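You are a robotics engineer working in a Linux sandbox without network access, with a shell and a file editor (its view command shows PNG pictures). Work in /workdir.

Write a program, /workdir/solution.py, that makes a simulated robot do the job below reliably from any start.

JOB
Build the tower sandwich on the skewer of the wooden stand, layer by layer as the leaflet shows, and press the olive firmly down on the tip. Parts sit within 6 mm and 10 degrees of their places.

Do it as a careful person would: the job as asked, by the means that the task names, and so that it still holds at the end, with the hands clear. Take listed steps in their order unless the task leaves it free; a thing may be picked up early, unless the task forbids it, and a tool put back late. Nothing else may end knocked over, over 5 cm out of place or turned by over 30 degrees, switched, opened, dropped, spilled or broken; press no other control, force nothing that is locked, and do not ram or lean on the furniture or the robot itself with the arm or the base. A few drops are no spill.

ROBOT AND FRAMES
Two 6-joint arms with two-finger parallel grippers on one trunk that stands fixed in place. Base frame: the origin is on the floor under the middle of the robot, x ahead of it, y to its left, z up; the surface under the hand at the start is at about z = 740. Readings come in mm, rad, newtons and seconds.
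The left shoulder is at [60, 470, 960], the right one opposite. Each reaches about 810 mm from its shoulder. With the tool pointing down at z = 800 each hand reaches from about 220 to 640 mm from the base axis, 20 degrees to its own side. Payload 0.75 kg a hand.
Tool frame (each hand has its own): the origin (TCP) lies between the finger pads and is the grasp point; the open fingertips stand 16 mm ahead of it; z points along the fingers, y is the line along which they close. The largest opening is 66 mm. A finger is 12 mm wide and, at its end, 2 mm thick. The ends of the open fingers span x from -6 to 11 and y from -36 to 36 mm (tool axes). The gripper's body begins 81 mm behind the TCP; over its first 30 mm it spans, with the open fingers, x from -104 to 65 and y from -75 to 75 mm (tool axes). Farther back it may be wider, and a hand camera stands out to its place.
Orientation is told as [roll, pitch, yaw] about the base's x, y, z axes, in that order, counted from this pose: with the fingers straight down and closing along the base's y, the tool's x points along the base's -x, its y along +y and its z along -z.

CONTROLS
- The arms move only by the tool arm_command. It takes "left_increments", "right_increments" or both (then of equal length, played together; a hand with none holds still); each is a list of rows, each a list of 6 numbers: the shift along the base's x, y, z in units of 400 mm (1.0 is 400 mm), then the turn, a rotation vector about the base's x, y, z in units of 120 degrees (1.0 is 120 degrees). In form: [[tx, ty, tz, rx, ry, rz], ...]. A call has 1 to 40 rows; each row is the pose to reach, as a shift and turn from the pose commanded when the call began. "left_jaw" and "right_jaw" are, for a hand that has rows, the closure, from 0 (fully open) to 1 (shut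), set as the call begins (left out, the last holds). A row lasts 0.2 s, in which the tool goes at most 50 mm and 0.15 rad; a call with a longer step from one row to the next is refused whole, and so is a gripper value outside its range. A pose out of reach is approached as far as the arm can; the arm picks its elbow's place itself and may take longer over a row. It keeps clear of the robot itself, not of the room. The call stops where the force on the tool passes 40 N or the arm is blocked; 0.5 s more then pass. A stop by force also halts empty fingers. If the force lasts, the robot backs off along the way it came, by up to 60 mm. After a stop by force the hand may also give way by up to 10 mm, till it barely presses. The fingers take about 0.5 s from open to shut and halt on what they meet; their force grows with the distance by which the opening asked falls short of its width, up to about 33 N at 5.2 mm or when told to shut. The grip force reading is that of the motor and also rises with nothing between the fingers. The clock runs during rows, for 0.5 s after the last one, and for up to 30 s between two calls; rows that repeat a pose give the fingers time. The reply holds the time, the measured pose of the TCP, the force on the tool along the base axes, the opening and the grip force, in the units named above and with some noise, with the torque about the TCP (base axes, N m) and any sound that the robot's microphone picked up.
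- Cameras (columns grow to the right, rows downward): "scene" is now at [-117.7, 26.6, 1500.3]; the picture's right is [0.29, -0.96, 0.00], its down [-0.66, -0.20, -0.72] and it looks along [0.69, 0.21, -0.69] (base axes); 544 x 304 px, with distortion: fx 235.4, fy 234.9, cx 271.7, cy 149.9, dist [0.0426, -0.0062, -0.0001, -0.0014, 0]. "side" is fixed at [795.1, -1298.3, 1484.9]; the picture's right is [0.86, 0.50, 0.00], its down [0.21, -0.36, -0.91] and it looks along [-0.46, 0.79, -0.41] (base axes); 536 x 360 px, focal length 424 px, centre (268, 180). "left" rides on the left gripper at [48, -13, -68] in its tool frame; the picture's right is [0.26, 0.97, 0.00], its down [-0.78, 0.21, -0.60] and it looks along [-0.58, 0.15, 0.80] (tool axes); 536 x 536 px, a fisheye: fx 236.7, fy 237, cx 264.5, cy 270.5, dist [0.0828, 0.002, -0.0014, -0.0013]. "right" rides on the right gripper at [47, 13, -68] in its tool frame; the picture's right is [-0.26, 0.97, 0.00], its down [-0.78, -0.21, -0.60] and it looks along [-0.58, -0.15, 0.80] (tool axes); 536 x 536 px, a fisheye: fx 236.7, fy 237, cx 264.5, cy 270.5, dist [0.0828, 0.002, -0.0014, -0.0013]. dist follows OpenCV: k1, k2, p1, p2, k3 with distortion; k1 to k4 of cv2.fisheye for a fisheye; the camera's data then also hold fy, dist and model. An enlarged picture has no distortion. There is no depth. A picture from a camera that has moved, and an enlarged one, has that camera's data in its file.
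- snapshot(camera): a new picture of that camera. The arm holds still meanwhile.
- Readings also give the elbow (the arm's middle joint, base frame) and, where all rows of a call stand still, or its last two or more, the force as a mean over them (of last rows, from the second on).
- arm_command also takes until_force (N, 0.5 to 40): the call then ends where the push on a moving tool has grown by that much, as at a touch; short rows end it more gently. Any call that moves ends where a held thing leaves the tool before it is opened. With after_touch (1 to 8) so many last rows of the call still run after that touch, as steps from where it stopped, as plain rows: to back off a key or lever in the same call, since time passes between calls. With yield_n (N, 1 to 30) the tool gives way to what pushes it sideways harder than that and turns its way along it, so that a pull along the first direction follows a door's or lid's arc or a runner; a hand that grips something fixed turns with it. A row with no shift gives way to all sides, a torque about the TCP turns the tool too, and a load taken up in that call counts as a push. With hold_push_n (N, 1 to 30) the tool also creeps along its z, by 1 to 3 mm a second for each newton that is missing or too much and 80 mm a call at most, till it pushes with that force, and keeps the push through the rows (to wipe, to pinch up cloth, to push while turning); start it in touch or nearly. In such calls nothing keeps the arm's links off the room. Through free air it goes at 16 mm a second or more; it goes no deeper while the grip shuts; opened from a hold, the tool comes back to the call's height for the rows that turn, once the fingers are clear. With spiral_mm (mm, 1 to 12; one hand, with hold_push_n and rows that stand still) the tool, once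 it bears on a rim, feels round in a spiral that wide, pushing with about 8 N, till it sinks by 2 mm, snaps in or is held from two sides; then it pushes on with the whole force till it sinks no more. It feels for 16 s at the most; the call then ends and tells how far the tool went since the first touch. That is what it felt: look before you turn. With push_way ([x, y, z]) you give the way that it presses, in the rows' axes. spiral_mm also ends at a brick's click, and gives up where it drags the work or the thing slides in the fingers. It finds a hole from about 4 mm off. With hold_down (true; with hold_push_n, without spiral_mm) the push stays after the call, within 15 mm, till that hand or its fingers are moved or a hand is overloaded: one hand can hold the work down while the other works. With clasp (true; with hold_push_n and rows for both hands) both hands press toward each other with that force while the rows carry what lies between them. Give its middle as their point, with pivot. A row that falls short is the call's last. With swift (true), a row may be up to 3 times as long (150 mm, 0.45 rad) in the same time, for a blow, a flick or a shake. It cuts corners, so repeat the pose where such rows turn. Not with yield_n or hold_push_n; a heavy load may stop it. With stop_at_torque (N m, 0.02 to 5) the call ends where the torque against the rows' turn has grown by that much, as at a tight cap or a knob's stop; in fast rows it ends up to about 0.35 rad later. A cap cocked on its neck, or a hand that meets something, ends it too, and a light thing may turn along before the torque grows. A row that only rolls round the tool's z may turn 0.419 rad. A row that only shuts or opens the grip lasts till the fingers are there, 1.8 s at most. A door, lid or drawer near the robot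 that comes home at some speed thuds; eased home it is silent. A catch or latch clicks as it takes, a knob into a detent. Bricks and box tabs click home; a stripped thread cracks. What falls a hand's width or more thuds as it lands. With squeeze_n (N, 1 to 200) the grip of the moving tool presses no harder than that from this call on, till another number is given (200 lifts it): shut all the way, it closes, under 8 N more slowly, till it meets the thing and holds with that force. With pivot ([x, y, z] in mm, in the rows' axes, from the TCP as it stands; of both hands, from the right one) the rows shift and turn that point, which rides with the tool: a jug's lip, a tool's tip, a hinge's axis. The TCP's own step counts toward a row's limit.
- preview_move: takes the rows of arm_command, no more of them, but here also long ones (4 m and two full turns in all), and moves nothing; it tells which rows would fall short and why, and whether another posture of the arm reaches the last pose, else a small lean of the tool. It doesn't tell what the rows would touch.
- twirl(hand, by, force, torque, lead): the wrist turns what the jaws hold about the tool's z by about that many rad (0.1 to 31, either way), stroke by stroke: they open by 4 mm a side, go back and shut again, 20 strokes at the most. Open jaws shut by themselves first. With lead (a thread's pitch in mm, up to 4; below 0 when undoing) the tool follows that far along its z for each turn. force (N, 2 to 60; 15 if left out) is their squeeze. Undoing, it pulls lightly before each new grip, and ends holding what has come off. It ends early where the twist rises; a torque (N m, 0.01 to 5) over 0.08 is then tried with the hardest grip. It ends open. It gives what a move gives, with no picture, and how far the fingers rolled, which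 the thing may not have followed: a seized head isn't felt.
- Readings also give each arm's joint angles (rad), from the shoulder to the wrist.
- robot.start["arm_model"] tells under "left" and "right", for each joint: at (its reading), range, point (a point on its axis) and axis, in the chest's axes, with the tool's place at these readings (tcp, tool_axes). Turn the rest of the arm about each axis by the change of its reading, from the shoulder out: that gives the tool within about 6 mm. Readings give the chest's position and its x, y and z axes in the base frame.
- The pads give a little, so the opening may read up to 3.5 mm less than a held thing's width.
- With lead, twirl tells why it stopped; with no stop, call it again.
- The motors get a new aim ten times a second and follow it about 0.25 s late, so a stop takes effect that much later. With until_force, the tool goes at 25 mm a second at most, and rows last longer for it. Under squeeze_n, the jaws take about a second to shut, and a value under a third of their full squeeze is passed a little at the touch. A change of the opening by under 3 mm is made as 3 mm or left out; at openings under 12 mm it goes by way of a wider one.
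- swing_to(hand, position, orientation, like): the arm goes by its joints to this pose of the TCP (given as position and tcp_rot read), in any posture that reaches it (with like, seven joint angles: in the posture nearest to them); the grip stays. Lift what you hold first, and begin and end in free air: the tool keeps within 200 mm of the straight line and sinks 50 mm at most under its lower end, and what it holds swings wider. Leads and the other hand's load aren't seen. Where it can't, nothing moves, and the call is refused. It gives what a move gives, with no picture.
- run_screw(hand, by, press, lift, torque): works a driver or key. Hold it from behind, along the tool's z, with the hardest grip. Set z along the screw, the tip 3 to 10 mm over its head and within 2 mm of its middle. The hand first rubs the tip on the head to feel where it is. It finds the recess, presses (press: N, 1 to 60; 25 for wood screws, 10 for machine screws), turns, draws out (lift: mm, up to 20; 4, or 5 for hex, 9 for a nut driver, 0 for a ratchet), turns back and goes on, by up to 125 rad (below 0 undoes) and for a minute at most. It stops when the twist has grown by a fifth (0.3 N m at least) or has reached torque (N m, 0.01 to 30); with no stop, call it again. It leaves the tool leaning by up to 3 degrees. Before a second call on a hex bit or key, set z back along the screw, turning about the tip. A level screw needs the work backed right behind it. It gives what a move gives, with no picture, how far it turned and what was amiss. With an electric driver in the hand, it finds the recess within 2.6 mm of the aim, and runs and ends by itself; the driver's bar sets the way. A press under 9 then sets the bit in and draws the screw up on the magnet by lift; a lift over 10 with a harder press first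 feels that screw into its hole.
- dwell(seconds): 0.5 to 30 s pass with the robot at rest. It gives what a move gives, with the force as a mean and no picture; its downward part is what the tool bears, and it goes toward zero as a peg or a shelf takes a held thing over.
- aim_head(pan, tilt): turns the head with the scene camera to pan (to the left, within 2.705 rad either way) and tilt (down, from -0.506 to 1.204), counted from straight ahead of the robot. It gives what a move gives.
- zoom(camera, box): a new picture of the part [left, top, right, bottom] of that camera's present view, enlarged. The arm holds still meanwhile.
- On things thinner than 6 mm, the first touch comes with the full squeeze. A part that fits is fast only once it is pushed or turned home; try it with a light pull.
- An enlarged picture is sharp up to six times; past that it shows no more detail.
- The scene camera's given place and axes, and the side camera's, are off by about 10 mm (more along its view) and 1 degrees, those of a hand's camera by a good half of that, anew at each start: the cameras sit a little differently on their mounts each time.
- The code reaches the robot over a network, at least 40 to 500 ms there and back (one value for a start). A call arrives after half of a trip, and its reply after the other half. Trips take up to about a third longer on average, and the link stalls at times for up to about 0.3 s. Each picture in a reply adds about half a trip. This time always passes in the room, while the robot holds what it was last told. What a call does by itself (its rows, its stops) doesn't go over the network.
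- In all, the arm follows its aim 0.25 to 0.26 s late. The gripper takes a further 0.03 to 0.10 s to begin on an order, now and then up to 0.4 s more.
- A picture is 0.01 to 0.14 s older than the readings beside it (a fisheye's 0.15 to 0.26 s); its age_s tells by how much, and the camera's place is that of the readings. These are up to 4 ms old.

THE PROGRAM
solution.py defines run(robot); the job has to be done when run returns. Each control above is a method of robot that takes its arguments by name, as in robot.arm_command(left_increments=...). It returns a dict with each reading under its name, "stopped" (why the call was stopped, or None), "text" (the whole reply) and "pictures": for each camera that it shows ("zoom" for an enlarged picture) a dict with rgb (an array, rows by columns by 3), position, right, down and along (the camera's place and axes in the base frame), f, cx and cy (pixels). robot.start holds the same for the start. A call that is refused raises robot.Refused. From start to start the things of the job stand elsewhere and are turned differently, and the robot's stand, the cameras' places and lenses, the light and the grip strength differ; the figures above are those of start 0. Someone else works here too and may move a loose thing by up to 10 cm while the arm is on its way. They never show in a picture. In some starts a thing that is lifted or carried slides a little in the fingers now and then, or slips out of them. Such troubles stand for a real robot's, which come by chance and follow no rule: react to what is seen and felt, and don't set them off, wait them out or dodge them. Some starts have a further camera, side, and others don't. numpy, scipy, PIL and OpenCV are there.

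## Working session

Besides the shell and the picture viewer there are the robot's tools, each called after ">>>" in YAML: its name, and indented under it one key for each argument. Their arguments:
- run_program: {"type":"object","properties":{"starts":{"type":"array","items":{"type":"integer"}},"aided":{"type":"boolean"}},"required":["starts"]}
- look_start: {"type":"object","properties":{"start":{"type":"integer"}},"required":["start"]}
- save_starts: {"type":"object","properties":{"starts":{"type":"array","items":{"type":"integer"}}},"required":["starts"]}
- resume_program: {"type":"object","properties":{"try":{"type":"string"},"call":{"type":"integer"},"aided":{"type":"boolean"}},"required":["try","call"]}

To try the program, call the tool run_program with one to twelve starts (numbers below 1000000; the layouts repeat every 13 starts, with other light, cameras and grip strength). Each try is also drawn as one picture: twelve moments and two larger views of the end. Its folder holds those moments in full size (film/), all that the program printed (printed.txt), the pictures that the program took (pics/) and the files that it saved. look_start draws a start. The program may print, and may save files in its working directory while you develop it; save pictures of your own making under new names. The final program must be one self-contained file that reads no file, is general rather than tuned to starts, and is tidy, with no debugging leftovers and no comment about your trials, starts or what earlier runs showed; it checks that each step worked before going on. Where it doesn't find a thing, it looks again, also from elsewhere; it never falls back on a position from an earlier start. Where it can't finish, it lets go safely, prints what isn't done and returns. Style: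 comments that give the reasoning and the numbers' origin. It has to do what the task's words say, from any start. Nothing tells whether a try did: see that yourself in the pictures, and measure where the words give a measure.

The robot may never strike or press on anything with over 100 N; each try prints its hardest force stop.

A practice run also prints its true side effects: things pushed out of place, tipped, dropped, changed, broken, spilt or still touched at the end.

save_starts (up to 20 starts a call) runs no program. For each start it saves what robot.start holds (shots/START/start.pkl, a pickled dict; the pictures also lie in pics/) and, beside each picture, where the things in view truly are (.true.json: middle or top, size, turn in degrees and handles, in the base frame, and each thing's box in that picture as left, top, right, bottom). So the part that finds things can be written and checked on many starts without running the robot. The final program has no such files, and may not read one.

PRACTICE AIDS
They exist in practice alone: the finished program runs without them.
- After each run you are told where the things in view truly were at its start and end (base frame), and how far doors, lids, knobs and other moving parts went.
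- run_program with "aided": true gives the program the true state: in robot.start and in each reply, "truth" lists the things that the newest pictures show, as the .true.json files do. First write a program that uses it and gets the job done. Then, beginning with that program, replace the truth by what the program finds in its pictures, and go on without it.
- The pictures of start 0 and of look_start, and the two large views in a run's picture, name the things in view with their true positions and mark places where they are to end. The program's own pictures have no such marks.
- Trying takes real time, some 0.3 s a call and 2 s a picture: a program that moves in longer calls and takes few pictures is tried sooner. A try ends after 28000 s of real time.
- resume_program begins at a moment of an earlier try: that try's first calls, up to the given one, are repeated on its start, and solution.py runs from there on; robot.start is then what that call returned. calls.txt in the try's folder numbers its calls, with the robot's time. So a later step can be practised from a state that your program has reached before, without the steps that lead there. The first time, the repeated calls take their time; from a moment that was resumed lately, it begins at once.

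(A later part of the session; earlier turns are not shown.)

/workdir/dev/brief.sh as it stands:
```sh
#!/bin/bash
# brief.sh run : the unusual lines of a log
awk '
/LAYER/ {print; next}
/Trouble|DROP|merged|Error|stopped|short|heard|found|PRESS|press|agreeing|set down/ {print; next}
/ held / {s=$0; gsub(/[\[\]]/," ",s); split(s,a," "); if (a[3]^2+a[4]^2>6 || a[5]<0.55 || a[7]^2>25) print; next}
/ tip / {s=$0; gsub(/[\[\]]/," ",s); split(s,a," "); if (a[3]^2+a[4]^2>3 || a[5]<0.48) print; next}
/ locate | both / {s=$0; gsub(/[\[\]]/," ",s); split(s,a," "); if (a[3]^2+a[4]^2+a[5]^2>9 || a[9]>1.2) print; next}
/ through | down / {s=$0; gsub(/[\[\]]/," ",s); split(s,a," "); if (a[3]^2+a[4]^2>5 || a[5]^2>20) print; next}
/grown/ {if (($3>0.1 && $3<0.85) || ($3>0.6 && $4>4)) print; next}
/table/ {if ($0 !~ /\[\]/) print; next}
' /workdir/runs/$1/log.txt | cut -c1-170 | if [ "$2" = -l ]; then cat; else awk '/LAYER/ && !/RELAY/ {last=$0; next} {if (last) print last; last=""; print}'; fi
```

```bash
cd /workdir && cat dev/parts/p8_scene.py dev/parts/p9_plan.py
```

```text
# ---------------------------------------------------------------- what is where

def upright(x, y, z, heading=0.0):
    return pose(turn(2, heading), (x, y, z))


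def heading_of(frame):
    return np.arctan2(frame[1, 0], frame[0, 0])


def cover(picture, piece, scale=1.0):
    """Mask of a piece in a picture, made smaller or larger about its middle."""
    return silhouette(picture, piece.middle + scale * (piece.surface - piece.middle))


class Table:
    """What is known of the things on the table."""

    def __init__(self):
        self.stand = None  # x, y of the skewer
        self.grain = 0.0  # heading of the stand's wood grain, to which the squares are laid
        self.board = None
        self.leaflet = []
        self.pieces = []  # those that lie about
        self.held = Counter()  # the kinds that were in the hands at the last overview
        self.built = 0  # how many layers are on the skewer
        self.view = None  # the last overview in which everything was accounted for

    def layer(self, number):
        """A layer of the recipe in its place."""
        kind = RECIPE[number]
        return Piece(kind, upright(*self.stand, UNDERSIDES[number] + kind.height / 2, self.grain))

    def grown(self, built):
        """The table as it will be with so many layers."""
        later = copy(self)
        later.built = built
        return later

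    def missing(self):
        return Counter(RECIPE[self.built:]) - Counter(piece.kind for piece in self.pieces) - self.held

    def tower(self):
        """Posts for the stand's disc and for each layer, however that is turned."""
        return [post(*self.stand, PLATE.width / 2, PLATE_TOP)] + [
            post(*self.stand, np.linalg.norm(vertices(kind)[:, :2], axis=1).max(), foot + kind.height)
            for kind, foot in zip(RECIPE[:self.built], UNDERSIDES)]

    def loose(self, without=None):
        return self.leaflet + [box_around(piece) for piece in self.pieces if piece is not without]

    def supports(self):
        """What a piece can lie or lean on: table, board, the stand's disc, and other pieces."""
        return ([Box(0, 0, 0, 2000, 2000, 0, TABLE_Z), self.board, self.tower()[0]]
                + [box_around(piece) for piece in self.pieces if piece.tilt < 0.15])

    def things(self, without=None):
        # The skewer counts thicker than it is, as a knock at its tip would topple the stand.
        return self.loose(without) + self.tower() + [post(*self.stand, 7, TIP_Z + 5)]

    def boxes(self):
        return [self.board] + self.things()

    def wide_berth(self):
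        """The boxes for a long round without an overview, in which the stand may be moved."""
        return self.boxes() + [post(*self.stand, 100, TIP_Z)]

    def shades(self, picture):
        """Masks of the stand's disc and of the layers in a picture, with 2 mm to spare."""
        posts = self.tower()
        masks = [silhouette(picture, np.r_[ring(box.corner + 2, foot)[0], ring(box.corner + 2, box.top + 2)[0]]
                            + [*self.stand, 0]) for box, foot in zip(posts, [BOARD_Z, *UNDERSIDES])]
        return masks[0], np.any([masks[0] & False] + masks[1:], axis=0)

    def find_stand(self, mosaic):
        """The stand's disc is by far the broadest patch of colour."""
        depth = ndimage.distance_transform_edt(ndimage.binary_fill_holes(mosaic.vivid))
        if depth.max() < 55:
            raise Trouble("the stand isn't to be seen")
        deepest = np.unravel_index(depth.argmax(), depth.shape)[::-1]
        middle = mosaic.on_level(deepest, PLATE_TOP - PLATE.height / 2)[0]
        near = silhouette(mosaic, ring(PLATE.width / 2 + 22)[0] + middle)
        disc = max(find_blobs(mosaic, mosaic.vivid & near), key=lambda blob: blob.area)
        self.stand = fit_pose(PLATE, upright(*middle), [Outline(disc, middle)],
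                              [20, 20, 0.1, 1e-3, 1e-3, 1e-3])[0][:2, 3]

    def count_layers(self, mosaic, changed):
        """The next layer has arrived if such a piece has left the table, and the layer's place
        has changed to its colour."""
        self.built = min(self.built, len(RECIPE) - 1)  # the olive alone can come off again
        layer = self.layer(self.built)
        patch = Blob(mosaic, np.s_[0:, 0:], cover(mosaic, layer, 0.75))
        note("  grown?", "%.2f %.1f" % (changed[patch.mask].mean(), patch.colour_cost(layer.kind, mosaic.white)), patch.hsv / [1, 1, mosaic.white])  # DEV
        if (self.missing()[layer.kind] and changed[patch.mask].mean() > 0.6
                and patch.colour_cost(layer.kind, mosaic.white) < 15):
            self.built += 1

    def add_pieces(self, picture, least, changed=False):
        """Find the missing pieces among the patches of colour that no known thing explains.
        What has changed on a known thing is a piece that has fallen on it."""
        known, layers = self.shades(picture)
        for piece in self.pieces:
            known |= cover(picture, piece, 1.15)
        blobs = []
        for blob in find_blobs(picture, picture.vivid & ~layers & (~known | changed), least):
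            spot = picture.on_level(blob.middle, TABLE_Z)[0]
            if (WORK_X[0] < spot[0] < WORK_X[1] and WORK_Y[0] < spot[1] < WORK_Y[1]
                    and not (self.leaflet and sideways(self.leaflet[:1], spot)[0] < 0)):
                blobs.append(blob)
        found = identify(blobs, list(self.missing().elements()), picture.white, self.supports())
        if len(found) < 5: [note("  found", str(p), "tilt %.2f" % p.tilt) for p in found]  # DEV
        self.pieces += found

    def read(self, mosaic, held=()):
        """Bring everything up to date from an overview; `held` are the kinds in the hands."""
        before = self.stand
        self.find_stand(mosaic)
        if before is None:
            self.board = find_board(mosaic, self.stand)
            self.leaflet = find_leaflet(mosaic, find_blobs(mosaic, least=200))
            self.view = mosaic
        disc, layers = self.shades(mosaic)
        if before is None or np.linalg.norm(self.stand - before) > 3:
            self.grain = grain_of(mosaic, self.stand, layers)
        changed = mosaic.changes(self.view)
        bared = changed & self.view.vivid & ~mosaic.vivid

        def has_gone(piece):  # what the tower hides is taken to lie where it was last seen
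            patch = cover(mosaic, piece) & ~disc & ~layers
            return max(changed[patch].sum() / 0.6, bared[patch].sum() / 0.1) > patch.sum() + 20

        self.held = Counter(held)
        self.pieces = [piece for piece in self.pieces if not has_gone(piece)]
        self.count_layers(mosaic, changed)
        self.add_pieces(mosaic, 200, ndimage.binary_opening(changed, np.ones((5, 5))))
        if not self.missing() and self.built < len(RECIPE):
            self.view = mosaic
        note("table", self.built, self.stand, "%.1f" % np.degrees(self.grain), len(self.pieces), [k.name for k in self.missing().elements()])  # DEV


# ---------------------------------------------------------------- planning

# Setting a piece down and taking it again is worth a skew of 0.2 rad or a gap of only 2 mm.
DETOUR = 6


def cheapest(entries):
    return min(entries, key=lambda entry: entry.cost, default=NO_GRIP)


def sighting_shift(arm, heading):
    """With the piece so far aside, the hand camera sees the tip past it and the fingers."""
    return turn(2, heading) @ np.array([60, 45 * arm.sign, 0])


def carrying_grips(arms, piece, table):
    """For each arm and lean, the best grip with which a piece can be moved."""
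    leans = CARRYING_LEANS + FLAT_LEANS * is_stout(piece.kind)
    return (cheapest(grips_on(arm, piece, lean, table)) for lean in leans for arm in arms)


def hemmed_in(arms, table):
    """The pieces that the growing tower would make much harder to grip, or impossible."""
    for piece in table.pieces:
        later = table.grown(max(n for n, kind in enumerate(RECIPE) if kind is piece.kind))
        later.pieces = []
        if all(grip.cost > DETOUR for grip in carrying_grips(arms, piece, later)):
            now, then = (cheapest(carrying_grips(arms, piece, t)).cost for t in (table, later))
            if then > now + 3:
                yield piece


class Planner:
    """Plans the way of a piece onto the skewer, with the tower as it will be at that kind's turn."""

    def __init__(self, arms, table, kind):
        self.arms, self.kind, self.now = arms, kind, table
        self.table = table.grown(RECIPE.index(kind, table.built))

    def release_level(self, hand):
        """Height of the piece's middle when it is let go: just over the layer below, which the
        fingertips are not to touch either."""
        fingertips = place(hand, FINGERTIP)[:, 2].min()
        return UNDERSIDES[self.table.built] + max(self.kind.height / 2 + 1, 3 - fingertips)

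    def threading(self, arm, hand):
        """Cost and heading of the best way down the skewer, for a hand placed so on the piece."""
        table, kind = self.table, self.kind
        headings = np.radians(np.arange(-180, 180, 2.0))
        if is_square(kind):  # the leaflet shows the squares' sides in line
            askew = (headings - table.grain + np.pi / 4) % (np.pi / 2) - np.pi / 4
            in_line = np.abs(askew) < 0.07  # 4 of the 10 degrees that are allowed
            headings, handicaps = headings[in_line], (askew[in_line] / 0.03) ** 2
        else:
            headings, handicaps = headings[::2], 0
        levels = np.linspace(TIP_Z + 22 + kind.height / 2, self.release_level(hand), 10)
        paths = pose(turn(2, headings[:, None] + 0 * levels), np.c_[[table.stand] * 10, levels]) @ hand
        aside = pose(paths[:, 0, :3, :3], paths[:, 0, :3, 3] + sighting_shift(arm, headings))
        paths = np.concatenate([aside[:, None], paths, paths[:, -1:] @ pose(position=-45 * UP)], axis=1)
        costs = handicaps + path_costs(arm, paths, [table.board] + table.tower(),
                                       table.loose() + [post(*table.stand, 2.5, TIP_Z)], opening_for(kind))
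        return costs.min(), headings[np.argmin(costs)]

    @cached_property
    def ways(self):
        """The arms and leans with which the piece can be threaded, and their costs."""
        costs = {(arm, lean): self.threading(arm, hand_on(self.kind, lean))[0]
                 for arm in self.arms for lean in THREADING_LEANS + FLAT_LEANS * is_stout(self.kind)}
        return {way: cost for way, cost in costs.items() if cost < np.inf}

    def staging(self, arm, hand, without=None):
        """Cost and pose of the best free spot on the board on which this hand can set the piece
        down level, and from which it can then be threaded."""
        kind, board, things = self.kind, self.table.board, self.table.things(without)
        ranked = sorted(self.ways, key=lambda way: -self.ways[way] - 4 * abs(way[1] - BEST_LEAN))
        takers = dict(ranked)  # each arm with its best lean
        spots = np.stack(np.meshgrid(np.arange(-board.half_x, board.half_x, 25) + board.x,
                                     np.arange(-300, 500, 25), [BOARD_Z + kind.height / 2]), -1).reshape(-1, 3)
        room = np.minimum(sideways(things, spots).min(axis=1), -sideways([board], spots)[:, 0] + 10)
        room -= 0.7 * kind.width
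        headings = np.arange(36) * np.pi / 18
        # A square can be taken again by any of its sides, a round piece anyhow.
        alike = 9 if is_square(kind) else 1
        best = (np.inf, None)
        near = np.linalg.norm(spots[:, :2] - [400, self.table.stand[1]], axis=1)
        for index in [i for i in np.argsort(near - 6 * np.minimum(room, 25)) if room[i] > 6][:60]:
            frames = pose(turn(2, headings), spots[index])
            costs = reach_costs(arm, kind, frames @ hand, [board], things)
            if costs.min() < best[0]:
                taking = np.min([reach_costs(taker, kind, frames @ hand_on(kind, lean), [board], things)
                                 for taker, lean in takers.items()] + [np.full(36, 100)], axis=0)
                costs += np.tile(taking.reshape(-1, alike).min(axis=0), 36 // alike)
                costs += max(25 - room[index], 0) / 10
                if costs.min() < best[0]:
                    best = (costs.min(), frames[np.argmin(costs)])
            if best[0] < 0.5:
                break
        return best

    def direct(self, pieces):
        """The best grip with which one of these pieces can be taken straight to the skewer."""
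        return cheapest(grip._replace(cost=grip.cost + cost) for (arm, lean), cost in self.ways.items()
                        for piece in pieces for grip in grips_on(arm, piece, lean, self.now))

    def relay(self, pieces, best=NO_GRIP):
        """The best grip with which one of them can be moved to a better spot, if it beats `best`."""
        grips = [grip for piece in pieces for grip in carrying_grips(self.arms, piece, self.now)]
        for grip in sorted(grips, key=lambda grip: grip.cost):
            if grip.cost + DETOUR < best.cost:
                cost = self.staging(grip.arm, hand_on(self.kind, grip.lean), grip.piece)[0]
                best = cheapest([best, grip._replace(cost=grip.cost + DETOUR + cost, relay=True)])
        return best
```

```bash
cd /workdir && cat dev/parts/p2_picture.py dev/parts/p3_shapes.py
```

```text
# ---------------------------------------------------------------- pictures

def tint_of(rgb):
    """A camera's colour cast: board, table and walls are all grey or white."""
    pixels = rgb.reshape(-1, 3).astype(float)
    pixels = pixels[(pixels.min(axis=1) > 80) & (pixels.max(axis=1) < 245)]
    tint = np.median(pixels / pixels.mean(axis=1, keepdims=True), axis=0)
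    return tint.astype(np.float32)


class Picture:
    """A picture without colour cast, with its lens and the camera's pose."""

    def __init__(self, data, tint):
        rgb = data["rgb"].astype(np.float32)
        # Burnt-out white has lost the cast, so it must not be corrected.
        burnt = np.clip((rgb.max(axis=2, keepdims=True) - 245) / 10, 0, 1)
        burnt *= np.clip((rgb.min(axis=2, keepdims=True) - 200) / 20, 0, 1)
        self.rgb = rgb / tint * (1 - burnt) + burnt * rgb.mean(axis=2, keepdims=True)
        u, _, vt = np.linalg.svd(np.array([data["right"], data["down"], data["along"]]).T)
        self.given = pose(u @ vt, data["position"])  # as the robot believes it
        self.frame = self.given  # as calibrated
        self.focal = np.array([data["f"], data.get("fy", data["f"])])
        self.centre = np.array([data["cx"], data["cy"]])
        self.model = data.get("model")
        self.dist = np.array(data.get("dist", []), float)
        self.size = np.array(self.rgb.shape[1::-1])

    def lens(self, local):
        """Pixels of points in the camera's own axes."""
        if self.model == "fisheye":
            radius = np.hypot(local[:, 0], local[:, 1]) + 1e-9
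            theta = np.arctan2(radius, local[:, 2])
            bent = theta * np.polyval(np.r_[self.dist[::-1], 1], theta ** 2)
            flat = local[:, :2] * (bent / radius)[:, None]
        else:
            flat = local[:, :2] / np.maximum(local[:, 2:], 1e-3)
            if self.model == "radial":
                flat = cv2.projectPoints(np.c_[flat, np.ones(len(flat))], np.zeros(3),
                                         np.zeros(3), np.eye(3), self.dist)[0][:, 0]
        return flat * self.focal + self.centre

    def project(self, points):
        return self.lens((np.atleast_2d(points) - self.frame[:3, 3]) @ self.frame[:3, :3])

    def bearings(self, pixels):
        """Unit rays of pixels in the camera's own axes."""
        flat = (np.atleast_2d(pixels) - self.centre) / self.focal
        if self.model == "fisheye":
            theta = bent = np.linalg.norm(flat, axis=1) + 1e-9
            for _ in range(12):
                theta = bent / np.polyval(np.r_[self.dist[::-1], 1], theta ** 2)
            return np.c_[flat * (np.sin(theta) / bent)[:, None], np.cos(theta)]
        if self.model == "radial":
            flat = cv2.undistortPoints(flat[:, None], np.eye(3), self.dist)[:, 0]
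        return unit(np.c_[flat, np.ones(len(flat))])

    def rays(self, pixels):
        return self.bearings(pixels) @ self.frame[:3, :3].T

    def on_level(self, pixels, height):
        """Where the pixels' rays meet a level plane."""
        rays, eye = self.rays(pixels), self.frame[:3, 3]
        return eye + rays * ((height - eye[2]) / np.minimum(rays[:, 2:], -1e-6))

    def shows(self, pixels, margin=0):
        inside = np.all((pixels >= margin) & (pixels <= self.size - 1 - margin), axis=1)
        if self.model == "fisheye":  # its image circle ends about 285 px from the middle
            inside &= np.linalg.norm(pixels - self.centre, axis=1) < 280 - margin
        return inside

    def sample(self, pixels, image=None):
        """Interpolated values at an array of pixels whose last axis is (column, row)."""
        grid = np.asarray(pixels, np.float32)
        grid = grid if grid.ndim == 3 else grid[None]
        values = cv2.remap(self.rgb if image is None else image, grid[..., 0], grid[..., 1],
                           cv2.INTER_LINEAR, borderMode=cv2.BORDER_REPLICATE)
        return values if np.ndim(pixels) == 3 else values[0]

    @cached_property
    def smooth(self):
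        return cv2.GaussianBlur(self.rgb, (0, 0), 0.8)

    @cached_property
    def tinge(self):
        """How coloured each pixel is: over 1 for food and wood, next to 0 for board, steel,
        shadows and the robot.

        Blurred reflections in the steel reach a saturation of 0.2 and the palest warm food has
        0.3. Cucumber is paler still, but nothing else on the table is green.
        """
        red, green, blue = np.moveaxis(self.smooth, 2, 0)
        top = np.maximum(red, green) + 40  # damps the grain of dark parts
        return np.maximum((red - np.minimum(green, blue)) / 0.235,
                          (green - (red + blue) / 2) / 0.07) / top

    @cached_property
    def vivid(self):
        return ndimage.binary_opening(self.tinge > 1, np.ones((3, 3)))

    @cached_property
    def white(self):
        """Brightness of the board, the brightest large thing in view."""
        return np.percentile(self.rgb.mean(axis=2), 90)

    def changes(self, earlier):
        """Mask of what has changed since a picture of the same view. The two most alike
        neighbours in the tower differ by a quarter in brightness or in one colour."""
        ratio = np.log((self.smooth + 20) / (earlier.smooth + 20))
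        ratio -= np.median(ratio[::4, ::4], axis=(0, 1))  # the exposure isn't steady
        return np.abs(ratio).max(axis=2) > 0.12


def stitch(wide, tiles):
    """One sharp picture of the table, from the scene camera's place but looking straight down.

    At the table one pixel is one millimetre. The tiles' exposure is matched to the wide view.
    """
    eye = wide.given[:3, 3]
    size = (WORK_Y[1] - WORK_Y[0], WORK_X[1] - WORK_X[0])
    mosaic = Picture({"rgb": np.zeros((size[1], size[0], 3)), "position": eye,
                      "right": [0, -1, 0], "down": [-1, 0, 0], "along": [0, 0, -1],
                      "f": eye[2] - BOARD_Z, "cx": WORK_Y[1] - eye[1], "cy": WORK_X[1] - eye[0]},
                     np.ones(3, np.float32))
    columns, rows = np.meshgrid(np.arange(size[0]), np.arange(size[1]))
    rays = mosaic.rays(np.c_[columns.ravel(), rows.ravel()])
    coarse = wide.lens(rays.reshape(*rows.shape, 3)[::10, ::10].reshape(-1, 3) @ wide.given[:3, :3])
    total, weights = np.zeros_like(mosaic.rgb), np.zeros(rows.shape, np.float32)
    for tile in tiles:
        pixels = tile.lens(rays @ tile.given[:3, :3]).reshape(*rows.shape, 2)
        weight = np.clip(np.minimum(pixels, tile.size - 1 - pixels).min(axis=2) - 1, 0, 40)
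        warped = tile.sample(pixels)
        shared = weight[::10, ::10].ravel() > 0
        if shared.any():
            level = wide.sample(coarse[shared]).sum(axis=1) + 1
            gain = np.median(level / (warped[::10, ::10].reshape(-1, 3)[shared].sum(axis=1) + 1))
            total += warped * (gain * weight[..., None])
            weights += weight
    mosaic.rgb = (total / np.maximum(weights, 1e-3)[..., None]).astype(np.float32)
    return mosaic


# ---------------------------------------------------------------- finding things

def is_square(kind):
    return kind.corner < kind.width / 2


def is_stout(kind):
    """Whether a thing can also lie on its side."""
    return kind.height > 0.6 * kind.width


def chamfer_of(kind):
    """Depth of the chamfer at the ends of a thing's hole."""
    return 0 if kind is CHERRY else 1.2


@cache
def vertices(kind):
    """Points on a thing's convex surface, in its own frame; its hole runs along z."""
    steps = 5 if is_square(kind) else 12
    arc = np.concatenate([np.linspace(0, np.pi / 2, steps) + i * np.pi / 2 for i in range(4)])
    middles = np.repeat([[1, 1], [-1, 1], [-1, -1], [1, -1]], steps, axis=0)
    rings = []
    # Cherry tomato and olive are ellipsoids whose ends are cut off.
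    slopes = np.linspace(0, 0.9, 6) if kind in (CHERRY, OLIVE) else np.linspace(0, np.pi / 2, 3)
    for slope in slopes:
        inset = kind.bevel[0] * (1 - np.cos(slope)) / (1 - np.cos(slopes[-1]))
        level = kind.height / 2 - kind.bevel[1] * (1 - np.sin(slope) / np.sin(slopes[-1]))
        ring = (middles * (kind.width / 2 - kind.corner)
                + np.c_[np.cos(arc), np.sin(arc)] * (kind.corner - inset))
        rings += [np.c_[ring, np.full(len(ring), side * level)] for side in (-1, 1)]
    return np.vstack(rings)


class Blob:
    """A connected patch of colour in a picture."""

    def __init__(self, picture, window, mask):
        self.picture, self.window, self.mask = picture, window, mask
        self.corner = np.array([window[1].start, window[0].start])
        self.area = mask.sum()
        self.middle = np.array(ndimage.center_of_mass(mask))[::-1] + self.corner
        self.depth = ndimage.distance_transform_edt(np.pad(mask, 1))[1:-1, 1:-1]
        inner = picture.rgb[window][self.depth > 0.3 * self.depth.max()]
        self.hsv = cv2.cvtColor(np.median(inner, axis=0)[None, None], cv2.COLOR_RGB2HSV)[0, 0]

    def colour_cost(self, kind, white=None):
        """Squared distance from a kind's colour, in units of the cameras' spread."""
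        hue, saturation, brightness = kind.colour
        cost = (((self.hsv[0] - hue + 180) % 360 - 180) / (3 + 0.1 * hue)) ** 2
        cost += ((self.hsv[1] - saturation) / 0.09) ** 2
        return cost + ((np.log(self.hsv[2] / white / brightness) / 0.2) ** 2 if white else 0)

    @cached_property
    def hole(self):
        """Pixel of the middle of the dark hole, or None. Side walls and toast's stripes are dark
        too, but only the hole is bright all round: it is a pit that could be filled with light."""
        value = self.picture.smooth[self.window].max(axis=2)
        filled, before = np.where(self.depth > 0.2 * self.depth.max() + 1, value.max(), value), None
        while not np.array_equal(filled, before):
            filled, before = np.maximum(cv2.erode(filled, np.ones((3, 3))), value), filled
        pit = 1 - (value + 1) / (filled + 1)
        if pit.max() < 0.3:
            return None
        weight = np.clip(pit / pit.max() - 0.2, 0, 0.4)
        parts = ndimage.label(weight > 0)[0]
        weight *= parts == parts.ravel()[pit.argmax()]
        return np.array(ndimage.center_of_mass(weight))[::-1] + self.corner

    @cached_property
    def rim(self):
        """Pixels of the outline, each moved to the steepest change of colour across it."""
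        contours = cv2.findContours(np.pad(self.mask, 1).astype(np.uint8), cv2.RETR_EXTERNAL,
                                    cv2.CHAIN_APPROX_NONE)[0]
        line = max(contours, key=len)[:, 0] - 1.0 + self.corner
        line = ndimage.gaussian_filter1d(line, 1.5, axis=0, mode="wrap")
        along = np.roll(line, -2, axis=0) - np.roll(line, 2, axis=0)
        pick = slice(None, None, len(line) // 150 + 1)
        line, normal = line[pick], unit(along[pick, ::-1] * [-1, 1] + 1e-9)
        reach = np.linspace(-1, 1, 21) * max(3.5, np.sqrt(self.area) / 35)
        profile = self.picture.sample(line[:, None] + normal[:, None] * reach[:, None],
                                      self.picture.smooth)
        slope = np.linalg.norm(profile[:, 2:] - profile[:, :-2], axis=2)
        weight = np.maximum(slope - 0.7 * slope.max(axis=1, keepdims=True), 0) + 1e-9
        line = line + normal * (weight @ reach[1:-1] / weight.sum(axis=1))[:, None]
        sharp = slope.max(axis=1) > 6  # the rim of a reflection is no edge
        return line[sharp & self.picture.shows(line, 5)]


def find_blobs(picture, mask=None, least=60):
    labels = ndimage.label(ndimage.binary_fill_holes(picture.vivid if mask is None else mask))[0]
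    patches = [(window, labels[window] == number + 1)
               for number, window in enumerate(ndimage.find_objects(labels))]
    return [Blob(picture, window, patch) for window, patch in patches if patch.sum() >= least]


def silhouette(picture, points):
    """Mask of what a convex body covers in a picture."""
    mask = np.zeros(picture.rgb.shape[:2], np.uint8)
    cv2.fillConvexPoly(mask, cv2.convexHull(picture.project(points).round().astype(np.int32)), 1)
    return mask > 0


def outside_hull(points, corners):
    """Signed distance of 2-D points from the convex hull of some corners."""
    hull = corners[cv2.convexHull(corners.astype(np.float32), returnPoints=False)[:, 0]]
    edges = np.roll(hull, -1, axis=0) - hull
    lengths = np.linalg.norm(edges, axis=1)
    real = lengths > 1e-3
    normals = edges[real, ::-1] * [1, -1] / lengths[real, None]
    return (points @ normals.T - np.sum(normals * hull[real], axis=1)).max(axis=1)


def mouth_of(kind, frame, eye):
    """Where the hole looks dark: at the foot of the nearer chamfer."""
    facing = np.sign((eye - frame[:3, 3]) @ frame[:3, 2])
    return frame[:3, 3] + frame[:3, 2] * facing * (kind.height / 2 - chamfer_of(kind))


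class Outline:
    """A blob's rim and hole, as rays against which a thing's pose is measured."""

    def __init__(self, blob, near, with_hole=True):
        picture = blob.picture
        self.eye = picture.frame[:3, 3]
        self.range = np.linalg.norm(near - self.eye)
        ahead = (near - self.eye) / self.range
        across = unit(np.cross(ahead, np.eye(3)[np.argmin(np.abs(ahead))]))
        self.axes = np.array([across, np.cross(ahead, across), ahead]).T
        self.points = self.flatten(picture.rays(blob.rim))
        self.hole = None if blob.hole is None else self.flatten(picture.rays(blob.hole))[0]
        # An edge is good to half a pixel, and no thing is shaped truer than to 0.3 mm.
        self.noise = np.hypot(0.5 * self.range / picture.focal[0], 0.3)
        # Neighbouring rim points err alike, so a whole rim counts as 30 measurements.
        self.weights = np.r_[np.full(len(self.points), 30 / len(self.points)), [3 * with_hole] * 2]

    def flatten(self, directions):
        local = directions @ self.axes
        return local[:, :2] * (self.range / np.maximum(local[:, 2:], 1e-3))

    def misses(self, kind, frame):
        """How far each rim point lies outside the silhouette, and the hole off its place,
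        in units of their noise."""
        rim = outside_hull(self.points, self.flatten(place(frame, vertices(kind)) - self.eye))
        if kind in (OLIVE, PLATE):  # they have no hole on top
            hole = np.zeros(2)
        elif self.hole is None:  # it should show within about 50 degrees of its axis
            hole = np.full(2, 20 * max(abs(frame[:3, 2] @ self.axes[:, 2]) - 0.65, 0))
        else:
            hole = (self.hole - self.flatten(mouth_of(kind, frame, self.eye)[None] - self.eye)[0])
            hole = hole / (0.5 + self.noise)
        return np.r_[rim / self.noise, hole]


def fit_pose(kind, prior, outlines, spread, contacts=lambda frame: np.zeros(3)):
    """The pose whose silhouettes fit best, and the misfit (0: perfect, over 1: poor).

    `spread` is how far each of the six parts of the pose may be from `prior`;
    `contacts` gives three misses of a pose against what the thing rests on.
    """
    spread = np.array(spread, float)
    weights = np.concatenate([outline.weights for outline in outlines])

    def misses(step):
        frame = nudged(prior, step)
        return np.concatenate([o.misses(kind, frame) for o in outlines] + [contacts(frame)])

    step, probe = np.zeros(6), np.array([0.05] * 3 + [0.002] * 3)
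    for scale in (12, 8, 5, 3, 2, 2, 1.5, 1.5, 1.5, 1.5):  # outliers count less and less
        miss = misses(step)
        slopes = np.array([misses(step + change) - miss for change in np.diag(probe)]).T / probe
        trust = np.r_[weights / (1 + (miss[:-3] / scale) ** 2) ** (1 if scale > 2 else 2), 1, 1, 1]
        stiffness = slopes.T @ (slopes * trust[:, None]) + np.diag(spread ** -2)
        damping = np.diag([0.02] * 3 + [20] * 3)
        step = step - np.linalg.solve(stiffness + damping,
                                      slopes.T @ (trust * miss) + step / spread ** 2)
    return nudged(prior, step), np.average(np.log1p(misses(step)[:-3] ** 2), weights=weights)


class Piece:
    """A thing of a known kind and its pose; z of the pose runs along the hole."""

    def __init__(self, kind, frame, blob=None):
        self.kind, self.frame, self.blob = kind, frame, blob

    @property
    def middle(self):
        return self.frame[:3, 3]

    @property
    def axis(self):
        return self.frame[:3, 2]

    @property
    def tilt(self):
        return np.arccos(min(abs(self.axis[2]), 1))

    @property
    def surface(self):
        return place(self.frame, vertices(self.kind))

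    def __str__(self):
        return "%s at (%.0f, %.0f, %.0f)" % (self.kind.name, *self.middle)


# A way to rest: on which box, how tilted and toward which headings, and leaning on which other box.
Attitude = namedtuple("Attitude", "handicap floor tilt headings prop")


def attitudes(kind, supports, on_level):
    """The ways a thing can rest on the supports, with its middle on a line of sight."""
    ways = []
    for floor in supports:
        spot = on_level(floor.top + kind.height / 2)
        props = [box for box in supports if box.top > floor.top + 3]
        outside = sideways([floor] + props, spot)
        if outside[0] > 8 or np.any(outside[1:] < -8):
            continue
        handicap = 0.2 * (floor.top > BOARD_Z)
        ways.append(Attitude(handicap, floor, 0, [0], None))
        if is_stout(kind):  # seen aslant, an upright olive has the outline of one that lies
            ways.append(Attitude(handicap + (0.5 if kind is OLIVE else 0.1), floor, np.pi / 2,
                                 np.arange(8) * np.pi / 8, None))
        for prop, apart in zip(props, outside[1:]):
            if apart < 0.7 * kind.width + 8:
                slope = sideways([prop], spot + np.eye(3)[:2])[:, 0] - apart
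                ways += [Attitude(handicap + 0.1, floor, tilt, [np.arctan2(slope[1], slope[0])], prop)
                         for tilt in (0.4, 0.8)]
    return ways


def contacts_of(kind, way, frame):
    """How far a pose is from standing on its floor, and from having its prop's edge in the plane
    of its underside, in units of what is allowed: 0.1 mm, 0.5 mm and 0.02 rad."""
    middle, axis = frame[:3, 3], frame[:3, 2]
    afloat = place(frame, vertices(kind))[:, 2].min() - way.floor.top
    if not way.prop:
        return np.array([afloat / 0.1, 0, 0])
    outward, along, _ = turn(2, way.headings[0]).T
    edge = middle - sideways([way.prop], middle)[0] * outward + (way.prop.top - middle[2]) * UP
    askew = axis @ along / (0.2 if way.prop.corner else 0.02)  # on a round edge it can roll
    return np.array([afloat / 0.1, ((middle - edge) @ axis - kind.height / 2) / 0.5, askew])


def unrest(kind, frame, way, supports):
    """By how many mm a pose hangs beside its floor, reaches into a support, or misses its prop."""
    surface = place(frame, vertices(kind))
    sunk = np.minimum(-sideways(supports, surface), np.array(supports)[:, 6] - surface[:, 2:]).max()
    return max(sideways([way.floor], frame[:3, 3])[0], sunk, abs(contacts_of(kind, way, frame)[1]) / 2)


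def explain(kind, outlines, supports):
    """The likeliest resting pose of a thing of this kind with these outlines, and its misfit."""
    eye, ahead = outlines[0].eye, outlines[0].axes[:, 2]

    def on_level(height):
        return eye + ahead * (height - eye[2]) / ahead[2]

    found = [(np.inf, None)]
    for way in attitudes(kind, supports, on_level):
        starts, ground = [], way.floor.top
        for heading in way.headings:
            for spin in np.arange(6) * np.pi / 12 if is_square(kind) else [0]:
                rotation = turn(2, heading) @ turn(1, way.tilt) @ turn(2, spin)
                starts.append(pose(rotation, on_level(ground - (vertices(kind) @ rotation[2]).min())))
        start = min(starts, key=lambda frame: np.abs(outlines[0].misses(kind, frame)[:-2]).mean())
        sway = 0.3 if way.prop else 0.001
        frame, misfit = fit_pose(kind, start, outlines, [30, 30, 10, sway, sway, 1],
                                 partial(contacts_of, kind, way))
        found.append((misfit + way.handicap + 0.15 * max(unrest(kind, frame, way, supports) - 2, 0), frame))
    misfit, frame = min(found, key=lambda entry: entry[0])
    return frame, misfit


def identify(blobs, wanted, white, supports):
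    """Share the wanted kinds out among the blobs by colour, size and shape."""
    worst = 45
    costs, pieces = np.full((len(blobs), len(wanted)), worst, float), {}
    for row, blob in enumerate(blobs):
        if len(blob.rim) < 15:
            continue
        outline = Outline(blob, blob.picture.on_level(blob.middle, BOARD_Z + 2)[0])
        size = np.ptp(outline.points, axis=0).max()
        for kind in dict.fromkeys(wanted):
            cost = blob.colour_cost(kind, white)
            if cost < 25 and 0.7 < size / max(kind.width, kind.height) < 1.7:
                frame, misfit = explain(kind, [outline], supports)
                pieces[row, kind] = Piece(kind, frame, blob)
                costs[row, [other == kind for other in wanted]] = min(cost + 12 * misfit, worst)
    return [pieces[row, wanted[column]] for row, column in zip(*linear_sum_assignment(costs))
            if costs[row, column] < worst]


def part_from(picture, patch, apart):
    """Cut a piece out of a patch of colour in which it has merged with what it lies on or by.
    `apart` is each pixel's distance in mm from where it is expected, below zero within."""
    labels = np.select([~patch, apart > 0, apart > -5], [cv2.GC_BGD, cv2.GC_PR_BGD, cv2.GC_PR_FGD], cv2.GC_FGD)
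    labels = cv2.grabCut(picture.smooth[::2, ::2].clip(0, 255).astype(np.uint8), np.uint8(labels[::2, ::2]),
                         None, None, None, 4, cv2.GC_INIT_WITH_MASK)[0]
    kept = np.float32((labels == cv2.GC_FGD) | (labels == cv2.GC_PR_FGD))
    return ndimage.binary_opening(cv2.resize(kept, patch.shape[::-1]) > 0.5, np.ones((7, 7)))


def outline_of(picture, piece, leeway):
    """A piece's outline in a close picture, within `leeway` mm of where it is expected."""
    scale = picture.focal[0] / np.linalg.norm(piece.middle - picture.frame[:3, 3])
    expected = silhouette(picture, piece.surface)
    apart = (ndimage.distance_transform_edt(~expected) - ndimage.distance_transform_edt(expected)) / scale

    def best_blob(mask):
        blobs = [blob for blob in find_blobs(picture, mask, expected.sum() / 4) if len(blob.rim) > 20]
        if not blobs:
            raise Trouble(f"the {piece.kind.name} isn't where it should be")
        return max(blobs, key=lambda blob: expected[blob.window][blob.mask].sum())

    hue, _, value = cv2.split(cv2.cvtColor(picture.smooth, cv2.COLOR_RGB2HSV))
    # Glossy sides mirror the board, and are then pale but bright.
    pale = (picture.tinge > 0.5) & (value > 0.6 * picture.white)
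    pale = ndimage.binary_opening(pale, np.ones((7, 7)))
    alike = np.abs((hue - piece.kind.colour[0] + 180) % 360 - 180) < 14 + 0.5 * piece.kind.colour[0]
    patch = ndimage.binary_fill_holes((picture.vivid | pale) & alike & (apart < leeway))
    blob = best_blob(patch)
    if np.mean(apart[blob.window][blob.mask] > leeway - 2) > 0.005:
        note("  merged")  # DEV
        blob = best_blob(part_from(picture, patch, apart))
    ray = picture.rays(blob.middle)[0]
    # From straight above one sees through the hole of a flat piece, so it needn't be dark.
    return Outline(blob, picture.frame[:3, 3] + ray * picture.focal[0] / scale, is_stout(piece.kind))
```

```bash
cd /workdir && cat dev/load.py dev/rec.py dev/exp_drop.py dev/pics.py; ls runs/022_start16 runs/022_start16/film; dev/brief.sh 022_start16 | tail -30
```

```text
import glob,pickle,sys,json,os,time
_src=''.join(open(f).read() for f in sorted(glob.glob('/workdir/dev/parts/p*.py')))
open('/tmp/joined.py','w').write(_src)
exec(compile(_src,'/tmp/joined.py','exec'))
np.set_printoptions(precision=2,suppress=True,linewidth=220)
def save(img,name='m'): cv2.imwrite(f'/workdir/dev/out/{name}.png',np.clip(img,0,255).astype(np.uint8)[...,::-1] if img.ndim==3 else np.clip(img,0,255).astype(np.uint8))
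def truth(s):
    seen={}
    for f in glob.glob(f'/workdir/shots/{s%13}/pics/*.true.json'):
        for t in json.load(open(f))['things']: seen[(t['name'],tuple(t['centre']))]=t
    return list(seen.values())
class Replay:
    """serves the recorded replies in order"""
    class Refused(Exception): pass
    def __init__(s,run):
        d=read_rec(run); s.start=d['start']; s.log=d['log']; s.i=0; s.base=d.get('base',0)
    def reply(s,i):
        r=dict(s.log[i][2])
        if r.get('pictures'): r['pictures']={k:dict(v,rgb=cv2.imdecode(v['rgb'],1)) for k,v in r['pictures'].items()}
        return r
    def __getattr__(s,name):
        def f(**kw):
            if s.i>=len(s.log): raise EOFError
            assert s.log[s.i][0]==name,(s.i,s.log[s.i][0],name)
            s.i+=1; return s.reply(s.i-1)
        return f
_r=open('/workdir/dev/rec.py').read(); exec(_r[_r.index('def restore'):_r.index('def resumed')])
def snap(job): pass
def stamp(m): pass
def trace(): import traceback; traceback.print_exc()
def offline(run,call,recal=True):
    """job in the state saved at or before a call; .pic(i) gives the calibrated picture of call i, .mosaic(i) the overview that starts at call i"""
    rp=Replay(run); job=Job(rp); job.rp=rp; st=pickle.load(open(f'/workdir/runs/{run}/state.pkl','rb'))['states']
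    restore(job,([s for s in st if s['call']<=call] or st[:1])[-1])
    if recal and os.path.exists(f'/workdir/runs/{run}/recal.pkl'):
        es,job.scene_error=pickle.load(open(f'/workdir/runs/{run}/recal.pkl','rb'))
        for a,e in zip(job.arms,es): a.errors=e
    def at(i):
        j=i-1-rp.base
        while j>=0 and rp.log[j][0] in('zoom','snapshot'): j-=1
        job.link.readings=rp.reply(j) if j>=0 else rp.start
    def pic(i):
        at(i); cam=rp.log[i-1-rp.base][1]['camera']; P=Picture(list(rp.reply(i-1-rp.base)['pictures'].values())[0],job.link.tints[cam])
        if cam!='scene': arm=job.arms[cam=='right']; P.angles=arm.angles; arm.relocate(P)
        return P
    def mosaic(i):
        m=stitch(pic(i),[pic(i+k) for k in range(1,7)]); m.frame=nudged(m.given,job.scene_error); return m
    job.at,job.pic,job.mosaic=at,pic,mosaic
    v=([s for s in st if s['call']<=call] or st[:1])[-1].get('view')
    if v: job.table.view=mosaic(v[1]) if v[0]==run else offline(v[0],0).mosaic(v[1]); job.table.view.frame=nudged(job.table.view.given,job.scene_error)
    at(call)
    return job
def sheet(ims,cols,size,name='m'):
    ims=[cv2.resize(np.asarray(i,np.float32),(size,size),interpolation=cv2.INTER_AREA) for i in ims]
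    ims+=[ims[0]*0]*(-len(ims)%cols)
    save(np.vstack([np.hstack(ims[i:i+cols]) for i in range(0,len(ims),cols)]),name)
def poly(im,px,c): cv2.polylines(im,[(px*16).astype(np.int32)],True,c,1,cv2.LINE_8,4)
def note(*a): print(*a)
NAMES={'large toast square':LARGE_TOAST,'medium toast square':MEDIUM_TOAST,'small toast square':SMALL_TOAST,'chicken patty':PATTY,'cheddar square':CHEDDAR,'tomato round':TOMATO,'omelette square':OMELETTE,'sausage round':SAUSAGE,'cucumber round':CUCUMBER}
def from_truth(s):
    class R: start=pickle.load(open(f'/workdir/shots/{s}/start.pkl','rb')); Refused=Exception
    job=Job(R)
    for t in truth(s):
        if 'stand' in t['name']: job.table.stand=np.array(t['centre'][:2]); job.table.grain=np.radians(t['yaw'])
        elif t['name'] in NAMES: job.table.pieces.append(Piece(NAMES[t['name']],upright(*t['centre'],np.radians(t['yaw']))))
    job.table.board=Box(457,90,0,159,438,0,BOARD_Z)
    return job


# ---- DEV recorder
import pickle, traceback, time, os
np.set_printoptions(precision=2, suppress=True, linewidth=200)
class Rec:
    def __init__(s, robot):
        s._r = robot; s.start = robot.start; s.Refused = robot.Refused; s.log = []; s.t = Counter(); s.states = []; s.base = 0
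    def __getattr__(s, name):
        def f(**kw):
            t = time.time(); r = getattr(s._r, name)(**kw); s.t[name] += time.time() - t
            c = {k: v for k, v in r.items()}
            if c.get("pictures"):
                c["pictures"] = {k: dict(v, rgb=cv2.imencode(".png", v["rgb"])[1]) for k, v in c["pictures"].items()}
            with open("rec.stream", "ab") as out: pickle.dump((name, kw, c), out)
            s.log.append(0)
            if r.get("stopped"): note("  [%s stopped: %s]" % (name, r["stopped"]))
            for k in r:
                if "out of reach" in k: note("  [short: %s]" % str(r[k])[:150])
            for l in r["text"].split("\n"):
                if "sound" in l or "hear" in l: note("  [%s]" % l)
            return r
        return f
def snap(job):
    t = job.table
    REC.states.append(dict(call=len(REC.log) + REC.base, scene=job.scene_error, arms=[(a.errors, a.lead, a.held and (a.held.kind.name, a.held.frame)) for a in job.arms],
        stand=t.stand, grain=t.grain, board=tuple(t.board), leaflet=[tuple(b) for b in t.leaflet], layers=t.built, pieces=[(p.kind.name, p.frame) for p in t.pieces], view=t.view and getattr(t.view, "call", None)))
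    dump_state()
def dump_state():
    pickle.dump(dict(start=REC.start, states=REC.states, base=REC.base), open("state.pkl", "wb"))
def restore(job, st):
    kinds = {k.name: k for k in RECIPE}; t = job.table
    job.scene_error = st["scene"]
    for a, (e, l, h) in zip(job.arms, st["arms"]): a.errors, a.lead, a.held = e if len(e) > 17 else np.r_[e[:10], 0, 0, e[10], 0, 0, e[11:]], l, h and Piece(kinds[h[0]], h[1])
    t.stand, t.grain, t.board, t.leaflet = st["stand"], st["grain"], Box(*st["board"]), [Box(*b) for b in st["leaflet"]]
    t.built = st["layers"]; t.pieces = [Piece(kinds[n], f) for n, f in st["pieces"]]
def read_rec(run):
    if os.path.exists("/workdir/runs/%s/rec.pkl" % run): return pickle.load(open("/workdir/runs/%s/rec.pkl" % run, "rb"))
    d = pickle.load(open("/workdir/runs/%s/state.pkl" % run, "rb")); d["log"] = []
    with open("/workdir/runs/%s/rec.stream" % run, "rb") as f:
        while True:
            try: d["log"].append(pickle.load(f))
            except Exception: return d
def resumed(robot, run, call):
    d = pickle.load(open("/workdir/runs/%s/state.pkl" % run, "rb")); now = robot.start
    robot.start = d["start"]; robot.base = call; job = Job(robot); job.link.readings = now
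    st = [s for s in d["states"] if s["call"] <= call][-1]; restore(job, st)
    if st.get("view"):
        r = read_rec(st["view"][0]); i = st["view"][1] - r["base"] - 1
        ps = [Picture(dict(v, rgb=cv2.imdecode(v["rgb"], 1)), job.link.tints["scene"]) for l in r["log"][i:i + 7] for v in l[2]["pictures"].values()]
        m = job.table.view = stitch(ps[0], ps[1:]); m.frame = nudged(m.given, job.scene_error); m.call = st["view"]
    return job
_run = run
def run(robot):
    global REC
    REC = r = Rec(robot); t = time.time(); dump_state()
    try: _run(r)
    except Exception: traceback.print_exc(file=__import__("sys").stdout)
    finally:
        dump_state()
        print("real %.0f s" % (time.time() - t), {k: round(v) for k, v in r.t.items()}, "cpu %.0f" % time.process_time(), "MB", __import__("resource").getrusage(0).ru_maxrss // 1024)
def note(*a):
    with open("log.txt", "a") as f: print("%4d" % (len(REC.log) + REC.base), *a, file=f)
def stamp(m): m.call = (os.path.basename(os.getcwd()), len(REC.log) + REC.base - 6)
def trace(): note(traceback.format_exc().strip().split("\n")[-1], "<", " ".join("%s:%d" % (f.name, f.lineno) for f in traceback.extract_tb(__import__("sys").exc_info()[2])[1:]))


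# ---- experiment: let pieces fall on purpose, to practise the recovery
_follow = Arm.follow
_rng = np.random.default_rng()
_count = Counter()
def _dropping(self, path, rest=3, opening=None, **options):
    k = self.held and self.held.kind
    if k and opening is None and len(path) > 1 and not _count[k.name] and _count["all"] < 9:
        mid = (self.tool @ self.held.frame)[:3, 3]
        far = len(path) > 8
        if np.linalg.norm(mid[:2] - JOB.table.stand) > 8 and _rng.random() < (0.12 if not far else 0.3) * (2.5 if is_stout(k) else 1):
            _count[k.name] += 1; _count["all"] += 1
            cut = int(len(path) * _rng.uniform(0.3, 1.0))
            _follow(self, list(path)[:max(cut, 1)], 0)
            note("DROP", k.name, (self.tool @ self.held.frame)[:3, 3])
            _follow(self, [], 2, min(self.reading("width") + 12, 66)); _follow(self, [], 5, 0)
            return "stopped: dropped on purpose"
    return _follow(self, path, rest, opening, **options)
Arm.follow = _dropping
_init = Job.__init__
def _keep(self, robot):
    global JOB
    _init(self, robot); JOB = self
Job.__init__ = _keep
ATTEMPTS = 7
# pics.py run cols size call call ... : sheet of the pictures of these calls
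exec(open('/workdir/dev/load.py').read())
rp=Replay(sys.argv[1]); ims=[]; size=int(sys.argv[3])
calls=[c for a in sys.argv[4:] for c in (range(int(a.split('-')[0]),int(a.split('-')[1])+1) if '-' in a else [int(a)])]
for c in calls:
    r=rp.reply(c-1-rp.base)
    if r.get('pictures'):
        im=list(r['pictures'].values())[0]['rgb']; h,w=im.shape[:2]; k=max(h,w); o=np.zeros((k,k,3),np.uint8); o[:h,:w]=im
        o=cv2.resize(o,(size,size),interpolation=cv2.INTER_AREA); cv2.putText(o,str(c),(2,14),0,0.5,(0,0,255),2); ims.append(o)
sheet(ims,int(sys.argv[2]),size)
runs/022_start16:
calls.txt
film
film.png
log.txt
pics
printed.txt
rec.stream
solution.py
state.pkl

runs/022_start16/film:
00_0s.png
01_115s.png
02_251s.png
03_528s.png
04_715s.png
05_970s.png
06_1204s.png
07_1488s.png
08_1701s.png
09_1968s.png
10_2120s.png
11_2376s.png
 756 LAYER 18 cherry tomato at (347, -97, 763) tilt 0.00 left lean -0.7 cost 0.1 heading 92 
 764 DROP cherry tomato [329.63 -52.5  866.1 ]
 765   [heard: thud]
 766 <run_path>.Trouble: the left arm stopped: dropped on purpose < advance:1973 thread:1888 aim:1872 travel:951 arrive:871
 774   found cherry tomato at (315, -62, 765) tilt 1.57
 774 LAYER 18 cherry tomato at (315, -62, 765) tilt 1.57 left lean -0.7 cost 0.4 heading 153 
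 776   locate [ 1.16 -2.06 -2.02] [-0.  0.  1.] 0.67
 781 <run_path>.Trouble: the cherry tomato can't be gripped as planned < advance:1968 take:1787
 789 LAYER 18 cherry tomato at (315, -61, 765) tilt 1.57 right lean -0.87 cost 0.7 heading -13 
 797   held [-0.6 -0.2] 0.59 swing 17.8 0.38 width 22.8 5.3
 822 LAYER 19 olive at (594, 46, 765) tilt 0.00 left lean -0.66 cost 0.7 heading 127 
 824   locate [ 3.02  0.25 -0.01] [-0.  0.  1.] 0.12
 824     both [ 3.    0.24 -0.04] [-0.  0.  1.] 0.20
 831 DROP olive [ 508.99   59.24 1025.84]
 832   [heard: thud]
 833 <run_path>.Trouble: the left arm stopped: dropped on purpose < advance:1973 thread:1888 aim:1872 travel:951 arrive:871
 841 table 18 [448.85  92.89] 90.2 0 ['olive']
 882 <run_path>.Trouble: no olive lies where it can be gripped < advance:1967 choose:1752
 889 table 18 [448.85  92.89] 90.2 0 ['olive']
 931 <run_path>.Trouble: no olive lies where it can be gripped < advance:1967 choose:1752
 938 table 18 [448.86  92.88] 90.2 0 ['olive']
 978 <run_path>.Trouble: no olive lies where it can be gripped < advance:1967 choose:1752
 985 table 18 [448.86  92.89] 90.2 0 ['olive']
1026 <run_path>.Trouble: no olive lies where it can be gripped < advance:1967 choose:1752
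1033 table 18 [448.86  92.89] 90.2 0 ['olive']
1074 <run_path>.Trouble: no olive lies where it can be gripped < advance:1967 choose:1752
1081 table 18 [448.85  92.87] 90.2 0 ['olive']
1122 <run_path>.Trouble: no olive lies where it can be gripped < advance:1967 choose:1752
1129 table 18 [448.85  92.89] 90.2 0 ['olive']
1171 <run_path>.Trouble: no olive lies where it can be gripped < advance:1967 choose:1752
```

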